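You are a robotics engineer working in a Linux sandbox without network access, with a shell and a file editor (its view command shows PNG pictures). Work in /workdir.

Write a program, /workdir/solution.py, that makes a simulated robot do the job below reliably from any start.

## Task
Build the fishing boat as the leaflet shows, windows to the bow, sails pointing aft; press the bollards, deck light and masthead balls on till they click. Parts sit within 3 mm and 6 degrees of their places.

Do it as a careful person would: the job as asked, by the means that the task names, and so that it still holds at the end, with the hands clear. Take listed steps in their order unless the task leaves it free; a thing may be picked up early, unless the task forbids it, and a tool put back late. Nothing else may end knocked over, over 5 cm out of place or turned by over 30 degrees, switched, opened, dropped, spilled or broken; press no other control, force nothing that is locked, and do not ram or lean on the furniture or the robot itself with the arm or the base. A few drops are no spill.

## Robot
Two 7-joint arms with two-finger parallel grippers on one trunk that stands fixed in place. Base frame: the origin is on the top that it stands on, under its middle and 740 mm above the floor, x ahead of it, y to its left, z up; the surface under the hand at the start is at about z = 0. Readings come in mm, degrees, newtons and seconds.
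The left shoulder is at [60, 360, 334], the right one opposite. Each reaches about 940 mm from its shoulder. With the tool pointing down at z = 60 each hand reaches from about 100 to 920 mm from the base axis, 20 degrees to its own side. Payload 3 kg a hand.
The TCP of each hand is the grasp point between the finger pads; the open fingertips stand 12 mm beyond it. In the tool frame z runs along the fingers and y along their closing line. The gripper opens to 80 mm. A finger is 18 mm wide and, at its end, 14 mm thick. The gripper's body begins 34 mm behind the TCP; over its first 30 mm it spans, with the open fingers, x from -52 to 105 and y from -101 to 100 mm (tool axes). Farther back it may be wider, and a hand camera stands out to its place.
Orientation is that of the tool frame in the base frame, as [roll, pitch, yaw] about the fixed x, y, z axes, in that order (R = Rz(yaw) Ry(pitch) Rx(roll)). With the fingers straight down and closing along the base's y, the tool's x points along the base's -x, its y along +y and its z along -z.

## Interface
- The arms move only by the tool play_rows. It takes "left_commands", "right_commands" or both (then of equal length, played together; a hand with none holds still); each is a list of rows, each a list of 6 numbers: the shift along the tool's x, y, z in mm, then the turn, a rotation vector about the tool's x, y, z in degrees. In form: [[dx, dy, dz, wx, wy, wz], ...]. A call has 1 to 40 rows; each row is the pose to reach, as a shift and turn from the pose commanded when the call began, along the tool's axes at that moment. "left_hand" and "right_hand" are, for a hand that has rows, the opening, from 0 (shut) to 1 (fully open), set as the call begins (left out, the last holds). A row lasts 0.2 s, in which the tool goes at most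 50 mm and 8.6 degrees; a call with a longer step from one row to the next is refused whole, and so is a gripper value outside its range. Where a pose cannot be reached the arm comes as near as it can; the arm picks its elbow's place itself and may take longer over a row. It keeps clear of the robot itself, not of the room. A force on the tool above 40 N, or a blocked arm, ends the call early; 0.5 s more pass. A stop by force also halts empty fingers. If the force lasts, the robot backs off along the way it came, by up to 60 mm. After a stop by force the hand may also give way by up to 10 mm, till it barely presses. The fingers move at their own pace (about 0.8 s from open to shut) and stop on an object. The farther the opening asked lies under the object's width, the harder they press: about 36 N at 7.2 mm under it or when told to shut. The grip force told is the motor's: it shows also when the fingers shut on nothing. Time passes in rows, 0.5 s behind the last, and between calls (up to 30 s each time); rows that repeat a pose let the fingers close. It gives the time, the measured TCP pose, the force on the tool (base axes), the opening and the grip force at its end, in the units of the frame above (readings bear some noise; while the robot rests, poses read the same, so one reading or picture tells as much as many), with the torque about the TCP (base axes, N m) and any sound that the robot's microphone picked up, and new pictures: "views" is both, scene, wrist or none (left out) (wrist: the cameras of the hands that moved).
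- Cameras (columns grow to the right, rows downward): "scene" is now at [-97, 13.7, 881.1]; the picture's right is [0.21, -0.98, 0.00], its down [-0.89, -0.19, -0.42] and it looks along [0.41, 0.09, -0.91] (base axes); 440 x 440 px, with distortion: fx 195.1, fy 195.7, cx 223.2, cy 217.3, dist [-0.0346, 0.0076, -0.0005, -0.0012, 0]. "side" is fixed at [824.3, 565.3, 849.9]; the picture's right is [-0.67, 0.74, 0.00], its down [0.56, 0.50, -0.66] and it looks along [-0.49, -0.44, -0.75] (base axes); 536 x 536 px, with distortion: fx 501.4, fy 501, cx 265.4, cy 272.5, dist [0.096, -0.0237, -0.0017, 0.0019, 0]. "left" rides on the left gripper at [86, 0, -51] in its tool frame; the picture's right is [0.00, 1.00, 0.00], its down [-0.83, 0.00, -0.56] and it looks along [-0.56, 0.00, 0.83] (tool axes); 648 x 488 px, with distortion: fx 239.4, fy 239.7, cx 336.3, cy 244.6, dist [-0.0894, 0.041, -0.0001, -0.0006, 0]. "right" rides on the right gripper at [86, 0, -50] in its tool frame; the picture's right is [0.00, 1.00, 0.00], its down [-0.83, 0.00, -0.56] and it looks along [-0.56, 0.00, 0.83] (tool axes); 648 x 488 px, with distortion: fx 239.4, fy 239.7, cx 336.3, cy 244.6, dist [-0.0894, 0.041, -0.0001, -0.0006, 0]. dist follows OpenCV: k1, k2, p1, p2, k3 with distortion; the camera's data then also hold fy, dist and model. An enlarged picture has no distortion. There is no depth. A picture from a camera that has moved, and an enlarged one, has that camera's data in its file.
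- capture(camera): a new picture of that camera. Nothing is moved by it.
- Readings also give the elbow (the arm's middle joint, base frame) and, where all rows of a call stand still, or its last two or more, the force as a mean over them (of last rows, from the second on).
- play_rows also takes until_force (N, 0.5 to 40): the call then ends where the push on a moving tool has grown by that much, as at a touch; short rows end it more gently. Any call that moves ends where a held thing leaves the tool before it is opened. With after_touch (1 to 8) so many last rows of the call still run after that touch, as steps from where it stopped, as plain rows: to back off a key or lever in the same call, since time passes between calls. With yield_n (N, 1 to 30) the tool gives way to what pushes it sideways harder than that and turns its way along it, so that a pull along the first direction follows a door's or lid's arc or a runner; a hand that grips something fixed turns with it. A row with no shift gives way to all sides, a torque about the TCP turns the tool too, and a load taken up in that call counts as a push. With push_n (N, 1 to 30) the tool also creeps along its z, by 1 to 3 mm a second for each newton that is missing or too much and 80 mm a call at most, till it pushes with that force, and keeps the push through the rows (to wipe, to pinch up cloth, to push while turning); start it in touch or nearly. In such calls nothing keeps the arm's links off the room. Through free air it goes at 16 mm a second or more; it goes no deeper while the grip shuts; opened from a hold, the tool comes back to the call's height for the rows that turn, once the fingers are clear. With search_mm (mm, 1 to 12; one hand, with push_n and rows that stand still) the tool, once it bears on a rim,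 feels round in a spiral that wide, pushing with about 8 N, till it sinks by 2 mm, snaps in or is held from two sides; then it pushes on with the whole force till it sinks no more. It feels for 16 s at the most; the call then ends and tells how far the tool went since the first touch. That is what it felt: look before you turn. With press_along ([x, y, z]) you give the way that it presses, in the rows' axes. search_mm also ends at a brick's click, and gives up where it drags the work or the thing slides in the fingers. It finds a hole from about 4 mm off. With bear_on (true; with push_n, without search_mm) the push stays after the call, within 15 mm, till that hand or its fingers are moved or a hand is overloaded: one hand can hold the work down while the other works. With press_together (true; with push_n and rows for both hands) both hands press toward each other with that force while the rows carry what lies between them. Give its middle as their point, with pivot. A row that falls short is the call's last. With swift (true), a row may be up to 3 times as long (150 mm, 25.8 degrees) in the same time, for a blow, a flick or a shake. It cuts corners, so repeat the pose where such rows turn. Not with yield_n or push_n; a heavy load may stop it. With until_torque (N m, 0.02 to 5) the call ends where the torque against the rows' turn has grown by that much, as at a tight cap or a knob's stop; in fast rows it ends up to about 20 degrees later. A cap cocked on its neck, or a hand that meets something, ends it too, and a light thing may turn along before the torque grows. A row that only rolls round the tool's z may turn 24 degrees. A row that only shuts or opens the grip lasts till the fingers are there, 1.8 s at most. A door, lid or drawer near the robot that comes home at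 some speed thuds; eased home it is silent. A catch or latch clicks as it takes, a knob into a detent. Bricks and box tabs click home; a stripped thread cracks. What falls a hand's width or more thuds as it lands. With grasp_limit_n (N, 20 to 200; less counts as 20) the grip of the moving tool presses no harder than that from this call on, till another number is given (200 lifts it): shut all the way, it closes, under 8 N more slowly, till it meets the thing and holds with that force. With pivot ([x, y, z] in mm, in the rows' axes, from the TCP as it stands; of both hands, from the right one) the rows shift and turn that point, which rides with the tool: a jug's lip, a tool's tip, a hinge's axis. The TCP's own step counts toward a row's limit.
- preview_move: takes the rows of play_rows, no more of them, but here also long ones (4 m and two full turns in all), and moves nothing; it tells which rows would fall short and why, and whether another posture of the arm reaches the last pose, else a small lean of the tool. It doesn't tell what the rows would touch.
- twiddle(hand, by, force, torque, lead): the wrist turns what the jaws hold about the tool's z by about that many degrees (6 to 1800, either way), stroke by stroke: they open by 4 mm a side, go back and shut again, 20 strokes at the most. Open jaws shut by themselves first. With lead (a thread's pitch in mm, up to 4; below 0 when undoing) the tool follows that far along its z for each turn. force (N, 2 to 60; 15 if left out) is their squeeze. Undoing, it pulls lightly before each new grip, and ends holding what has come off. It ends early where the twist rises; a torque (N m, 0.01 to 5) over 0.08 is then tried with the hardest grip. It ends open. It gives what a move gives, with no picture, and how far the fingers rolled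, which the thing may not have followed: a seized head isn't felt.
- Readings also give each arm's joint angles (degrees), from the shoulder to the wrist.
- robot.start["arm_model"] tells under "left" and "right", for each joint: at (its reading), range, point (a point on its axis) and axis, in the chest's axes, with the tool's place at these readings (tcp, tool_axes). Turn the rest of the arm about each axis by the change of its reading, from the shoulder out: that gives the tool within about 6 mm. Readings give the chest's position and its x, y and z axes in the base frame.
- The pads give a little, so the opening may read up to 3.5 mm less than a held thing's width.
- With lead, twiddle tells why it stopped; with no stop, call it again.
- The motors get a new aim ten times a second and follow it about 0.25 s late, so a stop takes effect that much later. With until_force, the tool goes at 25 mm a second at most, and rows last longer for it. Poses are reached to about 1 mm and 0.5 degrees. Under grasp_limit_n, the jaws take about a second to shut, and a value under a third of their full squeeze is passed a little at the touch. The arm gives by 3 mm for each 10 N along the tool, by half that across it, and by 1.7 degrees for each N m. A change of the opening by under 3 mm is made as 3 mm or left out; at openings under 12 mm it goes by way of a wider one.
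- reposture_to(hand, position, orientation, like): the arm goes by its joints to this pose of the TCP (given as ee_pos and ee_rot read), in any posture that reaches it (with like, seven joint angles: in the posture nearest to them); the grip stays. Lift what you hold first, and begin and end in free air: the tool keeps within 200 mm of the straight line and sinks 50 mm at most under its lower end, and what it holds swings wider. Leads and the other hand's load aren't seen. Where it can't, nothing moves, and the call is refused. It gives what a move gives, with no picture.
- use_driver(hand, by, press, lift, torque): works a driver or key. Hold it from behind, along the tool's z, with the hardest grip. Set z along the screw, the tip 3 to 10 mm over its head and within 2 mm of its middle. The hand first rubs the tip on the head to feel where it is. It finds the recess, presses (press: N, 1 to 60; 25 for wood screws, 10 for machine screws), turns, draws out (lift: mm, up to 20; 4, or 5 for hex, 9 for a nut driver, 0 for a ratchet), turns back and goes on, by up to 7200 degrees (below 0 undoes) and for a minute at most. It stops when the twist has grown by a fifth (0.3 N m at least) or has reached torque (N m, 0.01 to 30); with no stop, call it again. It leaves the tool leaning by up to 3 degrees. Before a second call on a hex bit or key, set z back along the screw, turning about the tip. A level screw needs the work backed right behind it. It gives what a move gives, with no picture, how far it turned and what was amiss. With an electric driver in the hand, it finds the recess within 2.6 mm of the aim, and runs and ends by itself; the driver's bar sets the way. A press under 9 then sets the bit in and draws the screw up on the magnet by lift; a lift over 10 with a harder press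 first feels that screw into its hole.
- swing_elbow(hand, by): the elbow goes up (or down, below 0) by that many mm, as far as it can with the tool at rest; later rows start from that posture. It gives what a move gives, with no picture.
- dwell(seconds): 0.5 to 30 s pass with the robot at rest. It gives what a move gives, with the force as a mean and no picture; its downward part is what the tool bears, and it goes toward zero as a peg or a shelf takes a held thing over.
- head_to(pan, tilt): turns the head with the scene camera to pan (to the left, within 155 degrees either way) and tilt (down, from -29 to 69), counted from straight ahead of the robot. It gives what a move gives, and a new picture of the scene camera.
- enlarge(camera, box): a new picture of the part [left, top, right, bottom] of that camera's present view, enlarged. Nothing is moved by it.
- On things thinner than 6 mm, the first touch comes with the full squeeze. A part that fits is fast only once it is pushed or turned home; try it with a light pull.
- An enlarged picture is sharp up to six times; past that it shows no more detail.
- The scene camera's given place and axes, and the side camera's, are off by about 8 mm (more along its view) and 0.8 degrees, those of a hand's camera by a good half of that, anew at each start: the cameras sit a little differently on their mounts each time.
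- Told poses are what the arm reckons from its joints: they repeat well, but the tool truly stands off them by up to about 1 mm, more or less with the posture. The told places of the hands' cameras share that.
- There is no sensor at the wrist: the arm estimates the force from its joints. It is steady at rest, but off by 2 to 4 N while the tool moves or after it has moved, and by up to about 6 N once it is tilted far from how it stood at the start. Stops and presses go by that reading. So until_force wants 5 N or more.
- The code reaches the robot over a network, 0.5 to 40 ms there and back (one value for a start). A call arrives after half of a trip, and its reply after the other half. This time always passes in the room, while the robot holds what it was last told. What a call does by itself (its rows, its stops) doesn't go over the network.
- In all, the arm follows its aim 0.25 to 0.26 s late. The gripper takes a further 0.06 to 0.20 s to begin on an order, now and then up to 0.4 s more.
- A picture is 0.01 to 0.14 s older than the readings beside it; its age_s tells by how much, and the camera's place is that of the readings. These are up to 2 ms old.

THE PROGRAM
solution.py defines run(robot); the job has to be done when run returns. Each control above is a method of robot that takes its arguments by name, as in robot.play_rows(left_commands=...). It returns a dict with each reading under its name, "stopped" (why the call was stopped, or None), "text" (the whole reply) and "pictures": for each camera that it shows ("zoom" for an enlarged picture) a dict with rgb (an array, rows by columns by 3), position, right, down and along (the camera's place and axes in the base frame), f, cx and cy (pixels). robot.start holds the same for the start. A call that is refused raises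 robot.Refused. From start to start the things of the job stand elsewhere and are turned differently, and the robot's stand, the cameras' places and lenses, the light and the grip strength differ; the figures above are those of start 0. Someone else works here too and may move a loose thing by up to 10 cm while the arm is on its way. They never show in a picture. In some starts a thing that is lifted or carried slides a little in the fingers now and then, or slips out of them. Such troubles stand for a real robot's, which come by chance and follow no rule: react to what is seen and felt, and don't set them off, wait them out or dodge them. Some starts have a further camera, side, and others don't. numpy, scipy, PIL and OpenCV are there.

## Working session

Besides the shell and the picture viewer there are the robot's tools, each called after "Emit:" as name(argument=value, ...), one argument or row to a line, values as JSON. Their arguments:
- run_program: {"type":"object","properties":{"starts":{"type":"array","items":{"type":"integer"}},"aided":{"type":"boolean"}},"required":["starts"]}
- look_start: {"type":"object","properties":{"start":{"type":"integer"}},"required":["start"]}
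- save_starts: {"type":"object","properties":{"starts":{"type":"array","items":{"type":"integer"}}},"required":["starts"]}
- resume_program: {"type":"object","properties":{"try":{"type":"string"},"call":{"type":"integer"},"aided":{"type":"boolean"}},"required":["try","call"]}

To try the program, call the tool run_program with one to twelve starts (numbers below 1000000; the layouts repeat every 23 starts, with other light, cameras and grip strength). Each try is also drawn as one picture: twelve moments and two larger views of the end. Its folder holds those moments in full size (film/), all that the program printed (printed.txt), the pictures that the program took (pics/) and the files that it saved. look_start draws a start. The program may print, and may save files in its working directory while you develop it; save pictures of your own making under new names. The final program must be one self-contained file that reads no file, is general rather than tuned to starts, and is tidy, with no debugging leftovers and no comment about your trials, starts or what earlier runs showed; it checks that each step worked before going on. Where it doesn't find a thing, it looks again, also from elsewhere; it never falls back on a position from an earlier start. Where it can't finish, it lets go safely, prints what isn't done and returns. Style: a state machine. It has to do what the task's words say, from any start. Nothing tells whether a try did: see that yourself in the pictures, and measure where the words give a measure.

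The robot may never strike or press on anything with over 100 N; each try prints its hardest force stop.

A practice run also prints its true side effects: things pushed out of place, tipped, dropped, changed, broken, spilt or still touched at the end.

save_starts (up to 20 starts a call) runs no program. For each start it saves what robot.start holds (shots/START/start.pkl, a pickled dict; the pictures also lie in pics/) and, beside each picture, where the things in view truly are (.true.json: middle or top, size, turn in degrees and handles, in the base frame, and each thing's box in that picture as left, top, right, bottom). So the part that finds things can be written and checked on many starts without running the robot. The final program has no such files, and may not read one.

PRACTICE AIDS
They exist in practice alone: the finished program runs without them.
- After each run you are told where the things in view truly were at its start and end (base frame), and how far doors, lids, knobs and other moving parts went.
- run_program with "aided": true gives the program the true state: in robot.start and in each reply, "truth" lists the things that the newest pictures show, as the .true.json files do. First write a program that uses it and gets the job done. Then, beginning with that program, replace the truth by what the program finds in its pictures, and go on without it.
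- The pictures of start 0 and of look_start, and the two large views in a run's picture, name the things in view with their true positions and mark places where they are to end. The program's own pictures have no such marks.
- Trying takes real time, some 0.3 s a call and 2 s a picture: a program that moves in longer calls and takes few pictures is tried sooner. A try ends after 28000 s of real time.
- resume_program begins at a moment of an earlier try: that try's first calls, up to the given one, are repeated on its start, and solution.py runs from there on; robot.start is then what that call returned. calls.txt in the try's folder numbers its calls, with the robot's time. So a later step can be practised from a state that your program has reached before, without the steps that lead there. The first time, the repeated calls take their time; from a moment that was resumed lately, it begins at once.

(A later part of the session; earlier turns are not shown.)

```bash
cd /workdir && python3 - <<'E'
s=open('dev/tail.py').read()
s=s.replace("def watch_states():","""EV=None
def state_of(b):
    W=b.world; d=snapshot(b); d.pop('bare'); d['open']={a.name:W.openings[a] for a in W.arms}; d['hand']=b.hand and b.hand.name; d['step']=b.todo[0].name if b.todo else None
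    d['tumbled']=[kname(k) for k in b.scout.tumbled]
    if b.transfer: d['planned']=b.transfer.hold['grip'].copy(); d['part']=next(s.name for s,p in W.parts.items() if p is b.transfer.part)
    return d
_look=Hand.look
def look(h,*a,**k):
    v=_look(h,*a,**k); v.call=REC.n
    if EV: pickle.dump(dict(what='look',call=REC.n,by=h.name,state=G.get('STATE'),green=v.green,caller=[f.name for f in traceback.extract_stack(limit=6)],**state_of(B)),EV); EV.flush()
    return v
Hand.look=look
def watch_states():""")
s=s.replace("say('==',name,step,'t=%.0f'%REC.t)","say('==',name,step,'t=%.0f'%REC.t); G['STATE']=name")
s=s.replace("global REC,LOG\n","global REC,LOG,EV\n").replace("if REC.f: LOG=open('log.txt','w')","if REC.f: LOG=open('log.txt','w'); EV=open('events.pkl','wb')")
open('dev/tail.py','w').write(s)
E
cat > dev/mkev.py <<'E'
# replays a run with its own source and the present harness, to write events.pkl
import sys,io; A=sys.argv[1:]; sys.argv=['x']; sys.path.insert(0,'/workdir'); import build,glob
own=open(glob.glob(f'/workdir/runs/{int(A[0].split("_")[0]):03d}_start{A[0].split("_")[1]}')[0]+'/solution.py').read().split('# ======== development harness')[0]
build.text=lambda extra=():own+open('/workdir/dev/tail.py').read()+open('/workdir/dev/opt.py').read()
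exec(open('/workdir/dev/replay.py').read().split("if __name__")[0])
LOG=io.StringIO(); EV=open(rundir(A[0])+'/events.pkl','wb'); replay(A[0],int(A[1])); _print(A,REC.n,flush=True)
E
(export OMP_NUM_THREADS=1; (python3 dev/mkev.py 21_0 944; python3 dev/mkev.py 21_2 152; python3 dev/mkev.py 21_9 482 ) > /tmp/ev0.txt 2>&1 & (python3 dev/mkev.py 21_1 602; python3 dev/mkev.py 21_4 135; python3 dev/mkev.py 21_5 726) > /tmp/ev1.txt 2>&1; wait); cat /tmp/ev0.txt /tmp/ev1.txt | cut -c1-200
```

```text
Traceback (most recent call last):
  File "/workdir/dev/mkev.py", line 6, in <module>
    LOG=io.StringIO(); EV=open(rundir(A[0])+'/events.pkl','wb'); replay(A[0],int(A[1])); _print(A,REC.n,flush=True)
                                                                 ~~~~~~^^^^^^^^^^^^^^^^
  File "<string>", line 43, in replay
  File "/workdir/dev/_all.py", line 2656, in run
    else: b.run()
          ~~~~~^^
  File "/workdir/dev/_all.py", line 2125, in run
    state = getattr(self, state.name.lower())()
  File "/workdir/dev/_all.py", line 2637, in w
    try: return fn(b)
                ~~^^^
  File "/workdir/dev/_all.py", line 2185, in calibrate
    hull_views.append(self.scout.wide(hand))
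                      ~~~~~~~~~~~~~~~^^^^^^
  File "/workdir/dev/_all.py", line 1913, in wide
    view = self.balanced(hand.look(), hand.green)
                         ~~~~~~~~~^^
  File "/workdir/dev/_all.py", line 2620, in look
    if EV: pickle.dump(dict(what='look',call=REC.n,by=h.name,state=G.get('STATE'),green=v.green,caller=[f.name for f in traceback.extract_stack(limit=6)],**state_of(B)),EV); EV.flush()
                       ~~~~^^^^^^^^^^^^^^^^^^^^^^^^^^^^^^^^^^^^^^^^^^^^^^^^^^^^^^^^^^^^^^^^^^^^^^^^^^^^^^^^^^^^^^^^^^^^^^^^^^^^^^^^^^^^^^^^^^^^^^^^^^^^^^^^^^^^^^^^^^^^^
TypeError: dict() got multiple values for keyword argument 'call'
Traceback (most recent call last):
  File "/workdir/dev/mkev.py", line 6, in <module>
    LOG=io.StringIO(); EV=open(rundir(A[0])+'/events.pkl','wb'); replay(A[0],int(A[1])); _print(A,REC.n,flush=True)
                                                                 ~~~~~~^^^^^^^^^^^^^^^^
  File "<string>", line 43, in replay
  File "/workdir/dev/_all.py", line 2656, in run
    else: b.run()
          ~~~~~^^
  File "/workdir/dev/_all.py", line 2125, in run
    state = getattr(self, state.name.lower())()
  File "/workdir/dev/_all.py", line 2637, in w
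    try: return fn(b)
                ~~^^^
  File "/workdir/dev/_all.py", line 2185, in calibrate
    hull_views.append(self.scout.wide(hand))
                      ~~~~~~~~~~~~~~~^^^^^^
  File "/workdir/dev/_all.py", line 1913, in wide
    view = self.balanced(hand.look(), hand.green)
                         ~~~~~~~~~^^
  File "/workdir/dev/_all.py", line 2620, in look
    if EV: pickle.dump(dict(what='look',call=REC.n,by=h.name,state=G.get('STATE'),green=v.green,caller=[f.name for f in traceback.extract_stack(limit=6)],**state_of(B)),EV); EV.flush()
                       ~~~~^^^^^^^^^^^^^^^^^^^^^^^^^^^^^^^^^^^^^^^^^^^^^^^^^^^^^^^^^^^^^^^^^^^^^^^^^^^^^^^^^^^^^^^^^^^^^^^^^^^^^^^^^^^^^^^^^^^^^^^^^^^^^^^^^^^^^^^^^^^^^
TypeError: dict() got multiple values for keyword argument 'call'
Traceback (most recent call last):
  File "/workdir/dev/mkev.py", line 6, in <module>
    LOG=io.StringIO(); EV=open(rundir(A[0])+'/events.pkl','wb'); replay(A[0],int(A[1])); _print(A,REC.n,flush=True)
                                                                 ~~~~~~^^^^^^^^^^^^^^^^
  File "<string>", line 43, in replay
  File "/workdir/dev/_all.py", line 2656, in run
    else: b.run()
          ~~~~~^^
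  File "/workdir/dev/_all.py", line 2125, in run
    state = getattr(self, state.name.lower())()
  File "/workdir/dev/_all.py", line 2637, in w
    try: return fn(b)
                ~~^^^
  File "/workdir/dev/_all.py", line 2185, in calibrate
    hull_views.append(self.scout.wide(hand))
                      ~~~~~~~~~~~~~~~^^^^^^
  File "/workdir/dev/_all.py", line 1913, in wide
    view = self.balanced(hand.look(), hand.green)
                         ~~~~~~~~~^^
  File "/workdir/dev/_all.py", line 2620, in look
    if EV: pickle.dump(dict(what='look',call=REC.n,by=h.name,state=G.get('STATE'),green=v.green,caller=[f.name for f in traceback.extract_stack(limit=6)],**state_of(B)),EV); EV.flush()
                       ~~~~^^^^^^^^^^^^^^^^^^^^^^^^^^^^^^^^^^^^^^^^^^^^^^^^^^^^^^^^^^^^^^^^^^^^^^^^^^^^^^^^^^^^^^^^^^^^^^^^^^^^^^^^^^^^^^^^^^^^^^^^^^^^^^^^^^^^^^^^^^^^^
TypeError: dict() got multiple values for keyword argument 'call'
Traceback (most recent call last):
  File "/workdir/dev/mkev.py", line 6, in <module>
    LOG=io.StringIO(); EV=open(rundir(A[0])+'/events.pkl','wb'); replay(A[0],int(A[1])); _print(A,REC.n,flush=True)
                                                                 ~~~~~~^^^^^^^^^^^^^^^^
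  File "<string>", line 43, in replay
  File "/workdir/dev/_all.py", line 2656, in run
    else: b.run()
          ~~~~~^^
  File "/workdir/dev/_all.py", line 2125, in run
    state = getattr(self, state.name.lower())()
  File "/workdir/dev/_all.py", line 2637, in w
    try: return fn(b)
                ~~^^^
  File "/workdir/dev/_all.py", line 2185, in calibrate
    hull_views.append(self.scout.wide(hand))
                      ~~~~~~~~~~~~~~~^^^^^^
  File "/workdir/dev/_all.py", line 1913, in wide
    view = self.balanced(hand.look(), hand.green)
                         ~~~~~~~~~^^
  File "/workdir/dev/_all.py", line 2620, in look
    if EV: pickle.dump(dict(what='look',call=REC.n,by=h.name,state=G.get('STATE'),green=v.green,caller=[f.name for f in traceback.extract_stack(limit=6)],**state_of(B)),EV); EV.flush()
                       ~~~~^^^^^^^^^^^^^^^^^^^^^^^^^^^^^^^^^^^^^^^^^^^^^^^^^^^^^^^^^^^^^^^^^^^^^^^^^^^^^^^^^^^^^^^^^^^^^^^^^^^^^^^^^^^^^^^^^^^^^^^^^^^^^^^^^^^^^^^^^^^^^
TypeError: dict() got multiple values for keyword argument 'call'
Traceback (most recent call last):
  File "/workdir/dev/mkev.py", line 6, in <module>
    LOG=io.StringIO(); EV=open(rundir(A[0])+'/events.pkl','wb'); replay(A[0],int(A[1])); _print(A,REC.n,flush=True)
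                                                                 ~~~~~~^^^^^^^^^^^^^^^^
  File "<string>", line 43, in replay
  File "/workdir/dev/_all.py", line 2656, in run
    else: b.run()
          ~~~~~^^
  File "/workdir/dev/_all.py", line 2125, in run
    state = getattr(self, state.name.lower())()
  File "/workdir/dev/_all.py", line 2637, in w
    try: return fn(b)
                ~~^^^
  File "/workdir/dev/_all.py", line 2185, in calibrate
    hull_views.append(self.scout.wide(hand))
                      ~~~~~~~~~~~~~~~^^^^^^
  File "/workdir/dev/_all.py", line 1913, in wide
    view = self.balanced(hand.look(), hand.green)
                         ~~~~~~~~~^^
  File "/workdir/dev/_all.py", line 2620, in look
    if EV: pickle.dump(dict(what='look',call=REC.n,by=h.name,state=G.get('STATE'),green=v.green,caller=[f.name for f in traceback.extract_stack(limit=6)],**state_of(B)),EV); EV.flush()
                       ~~~~^^^^^^^^^^^^^^^^^^^^^^^^^^^^^^^^^^^^^^^^^^^^^^^^^^^^^^^^^^^^^^^^^^^^^^^^^^^^^^^^^^^^^^^^^^^^^^^^^^^^^^^^^^^^^^^^^^^^^^^^^^^^^^^^^^^^^^^^^^^^^
TypeError: dict() got multiple values for keyword argument 'call'
Traceback (most recent call last):
  File "/workdir/dev/mkev.py", line 6, in <module>
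    LOG=io.StringIO(); EV=open(rundir(A[0])+'/events.pkl','wb'); replay(A[0],int(A[1])); _print(A,REC.n,flush=True)
                                                                 ~~~~~~^^^^^^^^^^^^^^^^
  File "<string>", line 43, in replay
  File "/workdir/dev/_all.py", line 2656, in run
    else: b.run()
          ~~~~~^^
  File "/workdir/dev/_all.py", line 2125, in run
    state = getattr(self, state.name.lower())()
  File "/workdir/dev/_all.py", line 2637, in w
    try: return fn(b)
                ~~^^^
  File "/workdir/dev/_all.py", line 2185, in calibrate
    hull_views.append(self.scout.wide(hand))
                      ~~~~~~~~~~~~~~~^^^^^^
  File "/workdir/dev/_all.py", line 1913, in wide
    view = self.balanced(hand.look(), hand.green)
                         ~~~~~~~~~^^
  File "/workdir/dev/_all.py", line 2620, in look
    if EV: pickle.dump(dict(what='look',call=REC.n,by=h.name,state=G.get('STATE'),green=v.green,caller=[f.name for f in traceback.extract_stack(limit=6)],**state_of(B)),EV); EV.flush()
                       ~~~~^^^^^^^^^^^^^^^^^^^^^^^^^^^^^^^^^^^^^^^^^^^^^^^^^^^^^^^^^^^^^^^^^^^^^^^^^^^^^^^^^^^^^^^^^^^^^^^^^^^^^^^^^^^^^^^^^^^^^^^^^^^^^^^^^^^^^^^^^^^^^
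TypeError: dict() got multiple values for keyword argument 'call'
```

```bash
cd /workdir && sed -i "s/dict(what='look',call=REC.n,by/dict(what='look',by/" dev/tail.py && (export OMP_NUM_THREADS=1; (python3 dev/mkev.py 21_0 944; python3 dev/mkev.py 21_2 152; python3 dev/mkev.py 21_9 482 ) > /tmp/ev0.txt 2>&1 & (python3 dev/mkev.py 21_1 602; python3 dev/mkev.py 21_4 135; python3 dev/mkev.py 21_5 726) > /tmp/ev1.txt 2>&1; wait); tail -n 6 /tmp/ev0.txt /tmp/ev1.txt | cut -c1-160
cat > dev/ev.py <<'E'
# offline access to the looks of a run: looks(RUN) -> events; stage(e) -> (builder, hand, view) as at that look
import sys,io; A=sys.argv[1:]; sys.argv=['x']; exec(open('/workdir/dev/replay.py').read().split("if __name__")[0])
LOG=io.StringIO()
class R: n=0
REC=R
calls_of=functools.cache(calls_of)
def runs(*specs): return [f'{int(d.split("/")[-1][:3])}_{d.split("start")[-1]}' for s in specs for d in sorted(glob.glob(f'/workdir/runs/{int(s.split("_")[0]):03d}_start{(s+"_*").split("_")[1]}'))]
@functools.cache
def looks(run):
    f=open(rundir(run)+'/events.pkl','rb'); out=[]
    while True:
        try: out.append(dict(pickle.load(f),run=run))
        except EOFError: return out
def at(run,call): return next(e for e in looks(run) if e['call']==call)
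@functools.cache
def builder(run):
    F=Fake(run); F.by={c[0]:c for c in F.c}; b=Builder(F); b.fake=F; return b
class One:
    Refused=Exception
    def __init__(s,r): s.r=r
    def __getattr__(s,n): return lambda **k:s.r
def stage(e):
    b=builder(e['run']); W=b.world; by=restore(W,e); b.by=by
    for h in b.hands.values():
        d=e['hands'][h.name]; h.correction,h.mount,h.green=(np.array(d[k]) for k in('correction','mount','green'))
        h.load=by.get(d['load']); h.grip=None if d['grip'] is None else np.array(d['grip']); W.postures[h.arm]=np.array(d['q']); W.openings[h.arm]=e['open'][h.name]
    b.todo=[s for s in STEPS if s.name not in e['done']]; b.scout.tumbled={s.kind for s in STEPS if s.name in e['tumbled']}
    h=next(h for h in b.hands.values() if h.name==e['by']); r=with_pics(e['run'],e['call'],b.fake.by[e['call']][3])
    h.robot=One(r); h.pose=np.eye(4)
    v=_look(h,*(() if h.name in r['pictures'] else (np.array([0.,0,200]),50))).balance(e['green']); v.call=e['call']
    return b,h,v
def truth_at(run,call):
    c=[c for c in calls_of(run) if c[0]<=call and isinstance(c[3],dict) and c[3].get('truth')]; return c[-1][3]['truth']
def crop(v,shape,poses,S=300,label='',grow=.62):
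    px=v.project(carry(poses[0],shape.corners)); c=(px.min(0)+px.max(0))/2; r=np.ptp(px,axis=0).max()*grow; sc=min(S/2/r,6)
    im=draw(v,[(shape,p) for p in poses],sc)
    im=cv2.getRectSubPix(im,(S,S),tuple((c*sc).tolist())); cv2.putText(im,label,(3,14),0,.45,(255,255,0),1); return im
def sheet(ims,cols,path='/workdir/v/a.png'):
    ims=list(ims)
    while len(ims)%cols: ims.append(0*ims[0])
    cv2.imwrite(path,np.vstack([np.hstack(ims[i:i+cols]) for i in range(0,len(ims),cols)]))
E
sed -n '/def draw/,$p' dev/lib.py | cut -c1-200
```

```text
==> /tmp/ev0.txt <==
left 0 real 216 | 5 [532] lift_off: the fore mast doesn't go on; [617] lift_off: the fore mast doesn't go on; [702] lift_off: the fore mast doesn't go on; [826]
['21_0', '944'] 944
['21_2', '152'] 153
['21_9', '482'] 483

==> /tmp/ev1.txt <==
['21_1', '602'] 603
['21_4', '135'] 136
['21_5', '726'] 727
def draw(view,items,scale=1):
    im=cv2.resize(view.rgb[:,:,::-1],None,fx=scale,fy=scale,interpolation=cv2.INTER_CUBIC).copy()
    for shape,pose in items:
        s=Sight(view,shape,inverse(view.pose)@pose,3000)
        if not len(s.points): continue
        off,cl=s.edges(2)
        for p,o,c in zip(s.pixels,off,cl):
            cv2.circle(im,tuple(np.round(((p+.5)*scale-.5)*8).astype(int)),6,(0,255,0) if abs(o)<1.3 and c>.4 else (255,0,255),-1,cv2.LINE_AA,3)
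    return im
KINDS={}
for _s in STEPS:
    n=_s.name
    for w in ('port ','starboard ','fore ','aft '): n=n.replace(w,'')
    KINDS[n]=_s.kind
KINDS['boat hull']=HULL
def true_pose(t):
    k=KINDS[t['name']]; c=np.array(t['centre'],float)
    R=frame(yaw=t['yaw'])
    if t['tilt']>45: R=R@frame(rotation=spin([0,90,0]))
    P=frame(c)@R@frame(-k.shape.middle)
    if t['name']=='boat hull': P=frame([c[0],c[1],0],t['yaw'])
    return P
```

```bash
cd /workdir && cat > /tmp/a.py <<'E'
exec(open('/workdir/dev/ev.py').read())
ims=[]
for run in ('21_0','21_1','21_5'):
  for name in ('fore mast','fore masthead ball'):
    E=[e for e in looks(run) if e.get('part')==name and e['step']==name]
    take=[e for e in E if e['state']=='take'][-1 if name=='fore mast' else 1]; car=[e for e in E if e['state']=='carry' and 'close_view' in e['caller']][0]
    b,h,v=stage(car); P=h.load.pose
    if name=='fore mast':
        foot=Shape([lathe([(5,0),(5,30)])],[circle(5,z) for z in (10,20)],step=1.5)
        ims.append(crop(v,foot,[P],260,run,1.0)); 
        # brightness along the near side
        side=unit((carry(inverse(P),v.eye))*[1,1,0])*5; zs=np.arange(-6,30,1.0)
        _print(run,v.sample(v.rgb[...,0],carry(P,side+np.outer(zs,UP))).tolist())
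    else:
        ims.append(crop(v,BALL.shape,[P],260,run))
        for e in (e for e in E if e['state']=='approach' and 'find_again' in e['caller']): 
            b,h,v=stage(e); ims.append(crop(v,BALL.shape,[examine(v,BALL,carry(b.by[name].pose,BALL.shape.middle),12).pose],260,run)); break
        b,h,v=stage(take); ims.append(crop(v,BALL.shape,[Scout.triangulate([v],b.by[name],b.by[name].pose)[0]],260,run))
sheet(ims,4)
E
python3 /tmp/a.py
```

```text
21_0 [146, 210, 195, 199, 208, 209, 205, 206, 227, 116, 23, 24, 24, 25, 24, 22, 21, 20, 22, 20, 20, 22, 20, 20, 19, 19, 16, 69, 166, 177, 175, 176, 179, 175, 172, 173]
21_1 [62, 60, 60, 133, 163, 155, 168, 101, 27, 27, 22, 23, 23, 23, 22, 21, 21, 22, 21, 21, 21, 21, 20, 20, 21, 15, 69, 156, 136, 138, 138, 138, 140, 140, 140, 141]
21_5 [197, 193, 204, 212, 221, 193, 11, 16, 13, 14, 18, 16, 16, 15, 16, 18, 15, 13, 17, 16, 18, 17, 16, 16, 48, 171, 167, 167, 163, 162, 165, 163, 165, 166, 164, 163]
```

View /workdir/v/a.png

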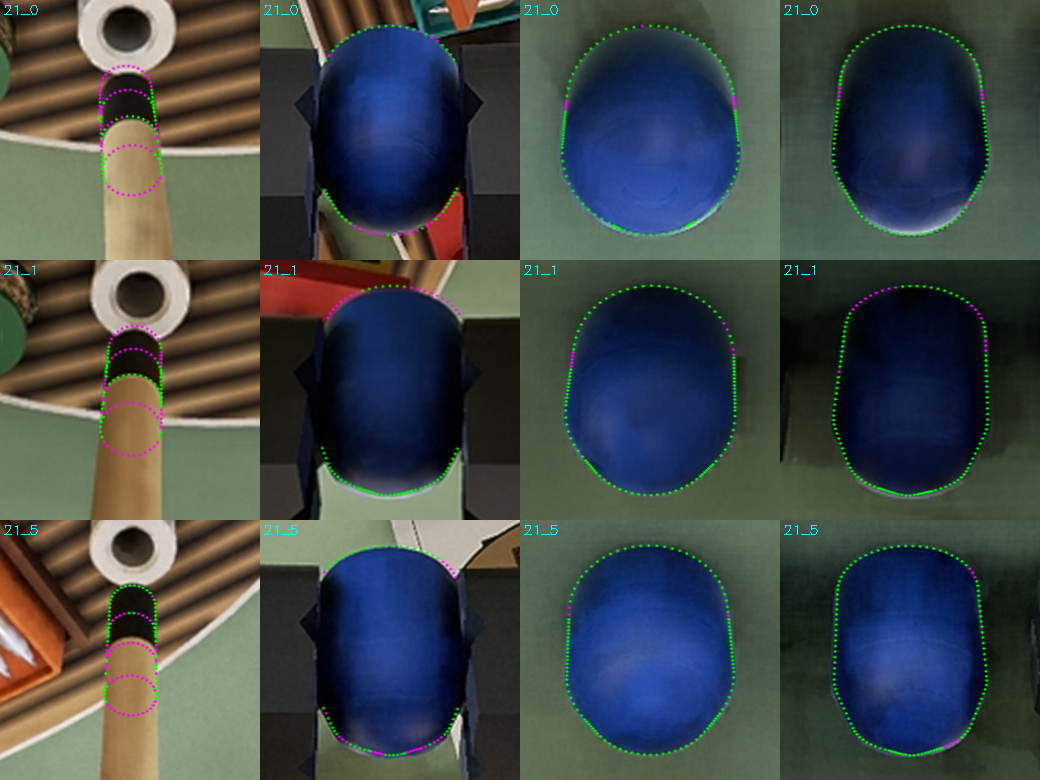

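```bash
cd /workdir && cat > dev/prof2.py <<'E'
exec(open('/workdir/dev/ev.py').read())
# radial residuals of a round part's outline, by height, after fitting its pose to the three pick views
def picksets(spec,pat):
    for run in runs(*spec):
        E=looks(run)
        for i,e in enumerate(E):
            if pat in e.get('part','') and e['state']=='take' and E[i-1]['state']=='take' and 'find_again' in E[i-2]['caller']: yield E[i-2:i+1]
def residuals(spec,pat,shape):
    Z,Rr=[],[]
    for S in picksets(spec,pat):
        vs=[]
        for e in S: b,h,v=stage(e); part=b.by[e['part']]; v.screens=b.world.screens([part]); vs.append(v)
        P=part.pose
        if lean_of(P)>5: continue
        for v in vs:
            Q,sh=refine([v],shape,P,(2,2,0.7,0,0,0),(10,6,4,3)); s=Sight(v,shape,inverse(v.pose)@Q); off,cl=s.edges(5)
            c=v.project(carry(Q,shape.middle)); sg=np.sign(np.sum((s.pixels-c)*s.normals,1)); mm=np.linalg.norm(Q[:3,3]-v.eye)/v.focal[0]
            Z+=list(s.points[cl>.6,2]); Rr+=list((off*sg*mm)[cl>.6])
    Z,Rr=np.array(Z),np.array(Rr)
    _print(*['%.0f:%.2f(%d)'%(z,np.median(Rr[np.abs(Z-z)<.75]),np.sum(np.abs(Z-z)<.75)) for z in np.arange(0,Z.max()+1,1.5) if np.sum(np.abs(Z-z)<.75)>5])
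if A[:1]==['ball']:
    residuals(['21'],'ball',BALL.shape)
    for c,r in((9.5,7.45),(9.0,7.45),(10,7.45)):
        residuals(['21'],'ball',Shape([lathe([(r,0),(r,c),*[(r*math.cos(a),c+r*math.sin(a)) for a in np.radians([20,40,60,80])]])],step=.6))
E
python3 dev/prof2.py ball
```

```text
0:-0.06(509) 2:0.06(105) 3:-0.02(70) 4:-0.01(108) 6:0.02(72) 8:0.06(71) 9:0.09(105) 10:0.06(473) 12:0.00(47) 14:-0.03(310) 15:-0.06(30) 16:-0.11(26)
0:-0.07(512) 2:0.04(105) 3:0.01(70) 4:0.03(108) 6:0.03(72) 8:0.04(108) 9:0.07(366) 10:0.13(81) 12:-0.12(200) 14:-0.04(64) 15:-0.06(176) 16:-0.36(18)
0:-0.01(512) 2:0.04(105) 3:0.01(70) 4:-0.00(108) 6:-0.01(72) 8:0.05(106) 9:0.09(360) 10:0.16(79) 12:-0.07(195) 14:0.06(206) 15:-0.15(36)
0:-0.09(513) 2:0.01(105) 3:0.04(72) 4:0.03(108) 6:0.01(72) 8:0.01(108) 9:0.01(105) 10:0.05(350) 12:-0.10(204) 14:-0.06(64) 15:-0.01(190) 16:-0.19(30)
```

```bash
cd /workdir && cat > dev/stops.py <<'E'
import sys,re,glob
# stops.py RUN pattern : part height over seat : force, for set_on/press/push_home
for d in sorted(glob.glob(f'/workdir/runs/{int(sys.argv[1].split("_")[0]):03d}_start{(sys.argv[1]+"_*").split("_")[1]}')):
    on=False; out=[]; tz=None
    for l in open(d+'/log.txt'):
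        m=re.match(r'\[(\d+)\] == (\w+) (.*) t=',l)
        if m:
            on=re.search(sys.argv[2],m[3]) and m[2] in('set_on','press')
            if on: out.append(f'\n{d.split("start")[-1]}[{m[1]}] {m[3][:6]} aim({px-sx:.1f},{py-sy:.1f}):'); off=tz-pz
            if re.search(sys.argv[2],m[3]) and m[2] in('push_home','lift_off'): out.append(m[2].upper())
        m=re.search(r'measure_seat: \((\S+) (\S+) (\S+)',l)
        if m: sx,sy,sz=map(float,m.groups())
        m=re.search(r'(?:measure_grip.*part|held) \((\S+) (\S+) (\S+) \|',l)
        if m: px,py,pz=map(float,m.groups())
        m=re.search(r'-> \[(.*?)\] F \[(.*?)\] w \S+ \S+(.*)',l)
        if m:
            tz=float(m[1].split(', ')[2]); F=m[2].split(', ')
            if on: out.append(f'{tz-off-sz:.1f}:{float(F[2]):.0f}'+('S' if 'stopped' in m[3] else '')+('!' if 'snap' in m[3] or 'click' in m[3] else ''))
    print(*out,end='')
E
python3 dev/stops.py 21 'bollard|deck light' | cut -c1-200; python3 dev/stops.py 21 'winch|fish|house|stack|roof|lamp|collar|sail|aft mast$' | grep -E 'S|LIFT' | cut -c1-200
```

```text
0[106] port b aim(-0.3,0.1): 2.6:2 1.7:5 1.7:6 1.7:8 1.6:12 1.6:14 1.5:16 1.5:19 1.4:21 0.6:23! 0.7:4 
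0[138] starbo aim(-0.2,0.3): 8.3:1S 8.3:4 5.4:2 4.2:2 2.8:2 1.9:2 1.7:7 1.6:9 1.6:10 1.4:14 0.5:14! 0.5:4 
0[373] deck l aim(-0.6,0.4): 3.2:-4S 3.2:1 3.2:5 2.7:8 2.1:10 1.2:14 -0.4:12 -1.1:15! -1.1:-1
1[108] port b aim(-0.2,-0.2): 7.8:2S 7.8:5 5.1:3 4.6:4 2.5:2 1.1:3 0.5:5 0.4:7 -0.7:11! -0.7:5 
1[146] starbo aim(-0.5,0.4): 8.6:1S 8.6:4 8.6:10 8.6:13 8.6:17 8.6:21 8.4:23 8.0:25 7.8:28 7.6:34 7.6:5 PUSH_HOME 
1[364] deck l aim(-0.0,-0.3): 6.2:-4S 6.2:-1 6.2:2 5.7:7 5.3:10 5.1:11 4.1:16 3.9:18 1.1:13! 1.1:1
2[120] port b aim(0.4,-0.3): 7.0:-2S 7.0:0 7.0:4 7.0:6 7.0:8 6.5:11 6.3:12 6.2:14 5.9:15 5.5:16 4.7:18 4.4:20 0.1:16 0.1:20 0.1:23 0.0:24 0.0:26 -0.5:29 0.1:4 LIFT_OFF
4[97] port b aim(-0.3,-0.1): 2.2:1 2.1:6 2.0:8 2.0:11 1.9:14 0.8:15! 0.8:5
5[101] port b aim(1.1,-0.5): 2.7:1 1.3:1 1.3:5 1.2:7 1.2:8 1.1:12 1.1:14 0.8:16 0.3:16 0.2:18 -0.9:20! -0.8:3 
5[137] starbo aim(-0.1,-0.0): 6.0:1S 6.0:3 2.8:-0 2.6:1 0.4:-0 -0.2:2 -0.3:3 -0.3:5 -0.4:7 -0.5:11 -0.6:13 -0.7:16 -1.7:18! -1.7:2 
5[376] deck l aim(-0.5,-0.3): 6.5:-1S 6.5:3 6.0:6 4.8:8 3.4:8 2.5:9 1.5:8! 1.5:1
9[123] port b aim(0.5,0.1): 2.0:1 2.0:5 1.8:7 1.8:8 1.6:10 1.5:13 1.0:13 0.1:15! 0.1:2 
9[155] starbo aim(-0.8,0.0): 1.7:0 1.3:3 1.2:5 1.0:6 0.0:9! 0.0:3 
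9[356] deck l aim(0.2,0.6): 5.5:-3S 5.5:4 5.5:8 5.0:10 4.3:12 3.1:14 1.6:12 0.0:12! 0.0:-1
0[308] wheelh aim(0.5,0.0): 43.8:1 37.6:1S 37.3:3 37.3:8 33.8:1 31.8:1 31.9:2 20.3:-0S 19.1:1 17.6:2 16.8:2 14.8:2 14.8:2 0.7:3 
1[474] aft ma aim(0.4,-0.4): 33.6:1S 32.7:1 31.2:1 30.1:2 30.1:1 1.1:1 
5[326] cabin  aim(-0.4,0.6): 11.6:-0 7.5:1S 7.0:2 4.9:1 4.2:2 2.7:1 1.6:1 1.6:1 
5[498] aft ma aim(1.0,-0.4): 30.4:-0 11.1:2S 11.1:5 11.0:7 10.9:12 10.8:15 10.5:17 10.5:4 
5[557] orange aim(-0.7,0.6): 96.4:-0 91.6:-1S 90.6:-1 89.1:-0 88.0:-0 85.8:-0 85.9:-0 0.5:1 
9[92] winch  aim(0.2,0.0): 16.7:2S 16.6:4 16.6:10 12.9:-0 12.9:-0 1.2:1 
9[391] red si aim(-0.1,-0.0): 6.1:1S 6.0:3 3.0:1 2.1:2 2.1:2 0.5:1 
```

```bash
cd /workdir && wc -l src/*.py && cat src/head.py src/a_geometry.py src/b_shapes.py
```

```text
    91 src/a_geometry.py
   151 src/b_shapes.py
   245 src/c_vision.py
   154 src/d_kit.py
   172 src/e_arm.py
   237 src/f_world.py
   347 src/g_plan.py
   200 src/h_hand.py
    21 src/head.py
   435 src/i_scout.py
   461 src/j_builder.py
  2514 total
"""Builds the toy fishing boat with two arms.

Every part is a small solid model. The hand cameras find the parts by colour, and measure them by fitting the
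models' edges to the pictures. A planner picks hand, grip and postures that keep clear of everything seen. A state
machine (Builder) takes the parts in the leaflet's order and checks each one before it goes on.
Units: mm, degrees, newtons. Poses are 4x4 matrices in the robot's base frame.
"""

import contextlib
import enum
import functools
import itertools
import math
from dataclasses import dataclass

import cv2
import numpy as np
from scipy import ndimage
from scipy.optimize import least_squares
from scipy.sparse.csgraph import dijkstra
from scipy.spatial.transform import Rotation
# ---------------------------------------------------------------- geometry

UP = np.array([0.0, 0.0, 1.0])


def frame(xyz=(0, 0, 0), yaw=0.0, rotation=None):
    """A 4x4 pose from a position and a yaw in degrees, or a rotation matrix."""
    pose = np.eye(4)
    c, s = math.cos(math.radians(yaw)), math.sin(math.radians(yaw))
    pose[:3, :3] = [[c, -s, 0], [s, c, 0], [0, 0, 1]] if rotation is None else rotation
    pose[:3, 3] = xyz
    return pose


def spin(degrees):
    """The rotation matrix of a rotation vector."""
    return Rotation.from_rotvec(degrees, degrees=True).as_matrix()


def spin_of(rotation):
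    """The rotation vector of a rotation matrix or pose."""
    return Rotation.from_matrix(rotation[:3, :3]).as_rotvec(degrees=True)


def nudge(six):
    """The pose made of a shift and a rotation vector."""
    return frame(six[:3], rotation=spin(six[3:6]))


def nudges(sixes):
    """The poses made of rows of a shift and a rotation vector."""
    poses = np.tile(np.eye(4), (len(sixes), 1, 1))
    poses[:, :3, 3], poses[:, :3, :3] = sixes[:, :3], spin(sixes[:, 3:])
    return poses


def six_of(pose):
    """A pose as a shift and a rotation vector."""
    return np.r_[pose[:3, 3], spin_of(pose)]


def shifted(pose, by):
    """The pose moved along the base axes."""
    return frame(by) @ pose


def inverse(pose):
    return frame(-pose[:3, 3] @ pose[:3, :3], rotation=pose[:3, :3].T)


def carry(pose, points):
    """Points taken from a pose's own axes into its parent's."""
    return np.asarray(points, float) @ pose[:3, :3].T + pose[:3, 3]


def unit(vectors):
    vectors = np.asarray(vectors, float)
    return vectors / np.maximum(np.linalg.norm(vectors, axis=-1, keepdims=True), 1e-9)


def wrap(degrees, period=360.0):
    return (degrees + period / 2) % period - period / 2


def yaw_of(pose):
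    return math.degrees(math.atan2(pose[1, 0], pose[0, 0]))


def lean_of(pose):
    """The angle between a pose's z axis and the vertical."""
    return math.degrees(math.acos(np.clip(pose[2, 2], -1, 1)))


def gap(a, b):
    """The distance between the origins of two poses."""
    return float(np.linalg.norm(a[:3, 3] - b[:3, 3]))


def angle(a, b):
    """The turn between two poses."""
    return float(np.linalg.norm(spin_of(inverse(a) @ b)))


def grid(*axes):
    return np.stack(np.meshgrid(*axes, indexing="ij"), -1).reshape(-1, len(axes))


def span(reach, step):
    """Values from -reach to reach that include zero."""
    count = int(math.ceil(reach / step - 1e-9))
    return np.arange(-count, count + 1) * float(step)

# ---------------------------------------------------------------- solid models

FIELD_MARGIN = 24.0     # a shape's table of distances reaches this far beyond it


def circle(radius, z, x=0.0, y=0.0, count=32):
    angle = np.arange(count) * 2 * math.pi / count
    return np.c_[x + radius * np.cos(angle), y + radius * np.sin(angle), np.full(count, float(z))]


def rectangle(length, width, z, x=0.0, y=0.0):
    return np.array([[x + a * length / 2, y + b * width / 2, z] for a, b in ((1, 1), (-1, 1), (-1, -1), (1, -1))])


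def lathe(profile, x=0.0, y=0.0):
    """A convex solid of revolution, as a stack of rings, from (radius, z) pairs."""
    return np.array([circle(radius, z, x, y) for radius, z in profile])


def block(length, width, bottom, top, x=0.0, y=0.0):
    return np.array([rectangle(length, width, bottom, x, y), rectangle(length, width, top, x, y)])


def prism(polygon, bottom, top):
    """An upright solid over a convex polygon of (x, y) corners."""
    return np.array([[[x, y, z] for x, y in polygon] for z in (bottom, top)], float)


def plate(polygon, near, far):
    """A solid between two values of y, over a convex polygon of (x, z) corners."""
    return prism(polygon, near, far)[..., [0, 2, 1]]


class Shape:
    """Convex solids, each a stack of rings, and closed lines (marks) drawn on them.

    Cameras look for the edges of the solids and for the marks; `plain` solids only hide things and take up room.
    """

    def __init__(self, solids=(), marks=(), plain=(), step=1.0, grain=2.5):
        self.solids = [*solids, *plain]
        self.grain = grain
        self.corners = np.concatenate([rings.reshape(-1, 3) for rings in self.solids])
        self.low, self.high = self.corners.min(0), self.corners.max(0)
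        self.middle, self.radius = (self.low + self.high) / 2, np.linalg.norm(self.high - self.low) / 2
        self.planes = []
        edges = [self._add_solid(rings) for rings in self.solids][:len(solids)]
        edges += [(line, np.roll(line, -1, 0), 0 * line, 0 * line) for line in marks]
        if edges:
            start, end, face_a, face_b = (np.concatenate(column) for column in zip(*edges))
            count = np.maximum(1, np.round(np.linalg.norm(end - start, axis=1) / step)).astype(int)
            edge = np.repeat(np.arange(len(start)), count)
            along = np.concatenate([(np.arange(n) + 0.5) / n for n in count])
            self.points = start[edge] + along[:, None] * (end - start)[edge]
            self.tangents = unit(end - start)[edge]
            self.face_a, self.face_b = face_a[edge], face_b[edge]
            self.crease = np.sum(self.face_a * self.face_b, 1) < math.cos(math.radians(40))

    def _add_solid(self, rings):
        """Notes the solid's bounding planes; returns its edges, with the normals of the two faces at each."""
        ahead = np.roll(rings, -1, 1)
        middle = rings.mean((0, 1))
        sides = unit(np.cross(ahead[1:] - rings[:-1], rings[1:] - ahead[:-1]))
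        sides *= np.sign(np.sum(sides * (rings[1:] - middle), -1, keepdims=True))
        cap = unit(np.cross(rings[0] - rings[0].mean(0), ahead[0] - rings[0].mean(0)).sum(0))
        cap = np.tile(cap * np.sign(cap @ (rings[-1, 0] - rings[0, 0])), (1, rings.shape[1], 1))
        normals = np.concatenate([sides.reshape(-1, 3), -cap[0, :1], cap[0, :1]])
        corners = rings.reshape(-1, 3)
        radius = np.linalg.norm(corners - middle, axis=1).max()
        self.planes.append((normals, (corners @ normals.T).max(0), middle, radius))
        faces = np.concatenate([-cap, sides, cap])
        pairs = ((rings, rings[:-1]), (ahead, rings[1:]), (faces[:-1], np.roll(sides, 1, 1)), (faces[1:], sides))
        return [np.concatenate([a.reshape(-1, 3), b.reshape(-1, 3)]) for a, b in pairs]

    def outline(self, eye):
        """Indices of the edge points that are a rim or a crease from this eye (in the shape's axes)."""
        rays = eye - self.points
        a, b = np.sum(rays * self.face_a, 1), np.sum(rays * self.face_b, 1)
        return np.flatnonzero((a * b < 0) | (self.crease & (a >= 0) & (b >= 0)))

    def hides(self, eye, points, margin=-0.15):
        """Which points lie behind or inside the shape, grown by the margin."""
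        hidden = np.zeros(len(points), bool)
        rays = eye - points
        directions = unit(rays)
        for normals, offsets, middle, radius in self.planes:
            along = directions @ (eye - middle)
            near = np.flatnonzero((np.sum((eye - middle) ** 2) - along ** 2 < (radius + abs(margin)) ** 2) & ~hidden)
            if len(near):
                rate = rays[near] @ normals.T
                rate[np.abs(rate) < 1e-9] = 1e-9
                reach = (offsets + margin - points[near] @ normals.T) / rate
                enters = np.where(rate < 0, reach, 0).max(1).clip(0)
                hidden[near] = enters < np.where(rate > 0, reach, 1).min(1)
        return hidden

    def surface(self, spacing):
        """Points about that far apart on all faces."""
        found = []
        for rings in self.solids:
            ends = [np.tile(ring.mean(0), (1, len(ring), 1)) for ring in rings[[0, -1]]]
            stack = np.concatenate([ends[0], rings, ends[1]])
            for a, b in itertools.pairwise(stack):
                strips = np.linspace(a, b, 2 + int(np.linalg.norm(a - b, axis=1).max() / spacing))
                ahead = np.roll(strips, -1, 1)
                found.append(np.linspace(strips, ahead, 2 + int(np.abs(strips - ahead).max() / spacing)).reshape(-1, 3))
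        found = np.concatenate(found)
        return found[np.unique(np.round(found / (0.7 * spacing)), axis=0, return_index=True)[1]]

    def _field(self):
        """The distance to the surface, in cells, on a grid round the shape."""
        points = (self.surface(0.8 * self.grain) - self.low + FIELD_MARGIN) / self.grain
        owner = np.full(np.ceil((self.high - self.low + 2 * FIELD_MARGIN) / self.grain).astype(int) + 1, -1, np.int32)
        owner[tuple(points.round().astype(int).T)] = np.arange(len(points))
        owner = owner[tuple(ndimage.distance_transform_edt(owner < 0, return_distances=False, return_indices=True))]
        nodes = np.indices(owner.shape, sparse=True)
        return np.sqrt(sum((nodes[k] - points[owner, k]) ** 2 for k in range(3))).astype(np.float32)

    def distance(self, points):
        """From each point to the surface; beyond the grid, somewhat less."""
        inside = np.clip(points, self.low - FIELD_MARGIN, self.high + FIELD_MARGIN)
        cells = (inside - self.low + FIELD_MARGIN) / self.grain
        within = self.grain * ndimage.map_coordinates(self._field, cells.T, order=1, mode="nearest")
        beyond = np.abs(points - inside)
        return np.sqrt(within ** 2 + np.sum(beyond * (beyond + 2 * FIELD_MARGIN), 1))


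@dataclass
class Beads:
    """Spheres that stand in for an arm where it hides things."""

    centres: np.ndarray
    radii: np.ndarray

    def hides(self, eye, points, margin=0.0):
        to, radii = self.centres - eye, self.radii + 2 + margin
        outside = np.linalg.norm(to, axis=1) > radii
        to, radii = to[outside], radii[outside]
        along = np.clip(unit(points - eye) @ to.T, 0, np.linalg.norm(points - eye, axis=1)[:, None])
        return np.any(np.sum(to ** 2, 1) - along ** 2 < radii ** 2, 1)


def screened(eye, points, screens, margin=0.0):
    """Which points the screens, given as (shape, pose), hide from the eye."""
    hidden = np.zeros(len(points), bool)
    for shape, pose in screens:
        into = inverse(pose)
        hidden[~hidden] = shape.hides(carry(into, eye), carry(into, points[~hidden]), margin)
    return hidden
```

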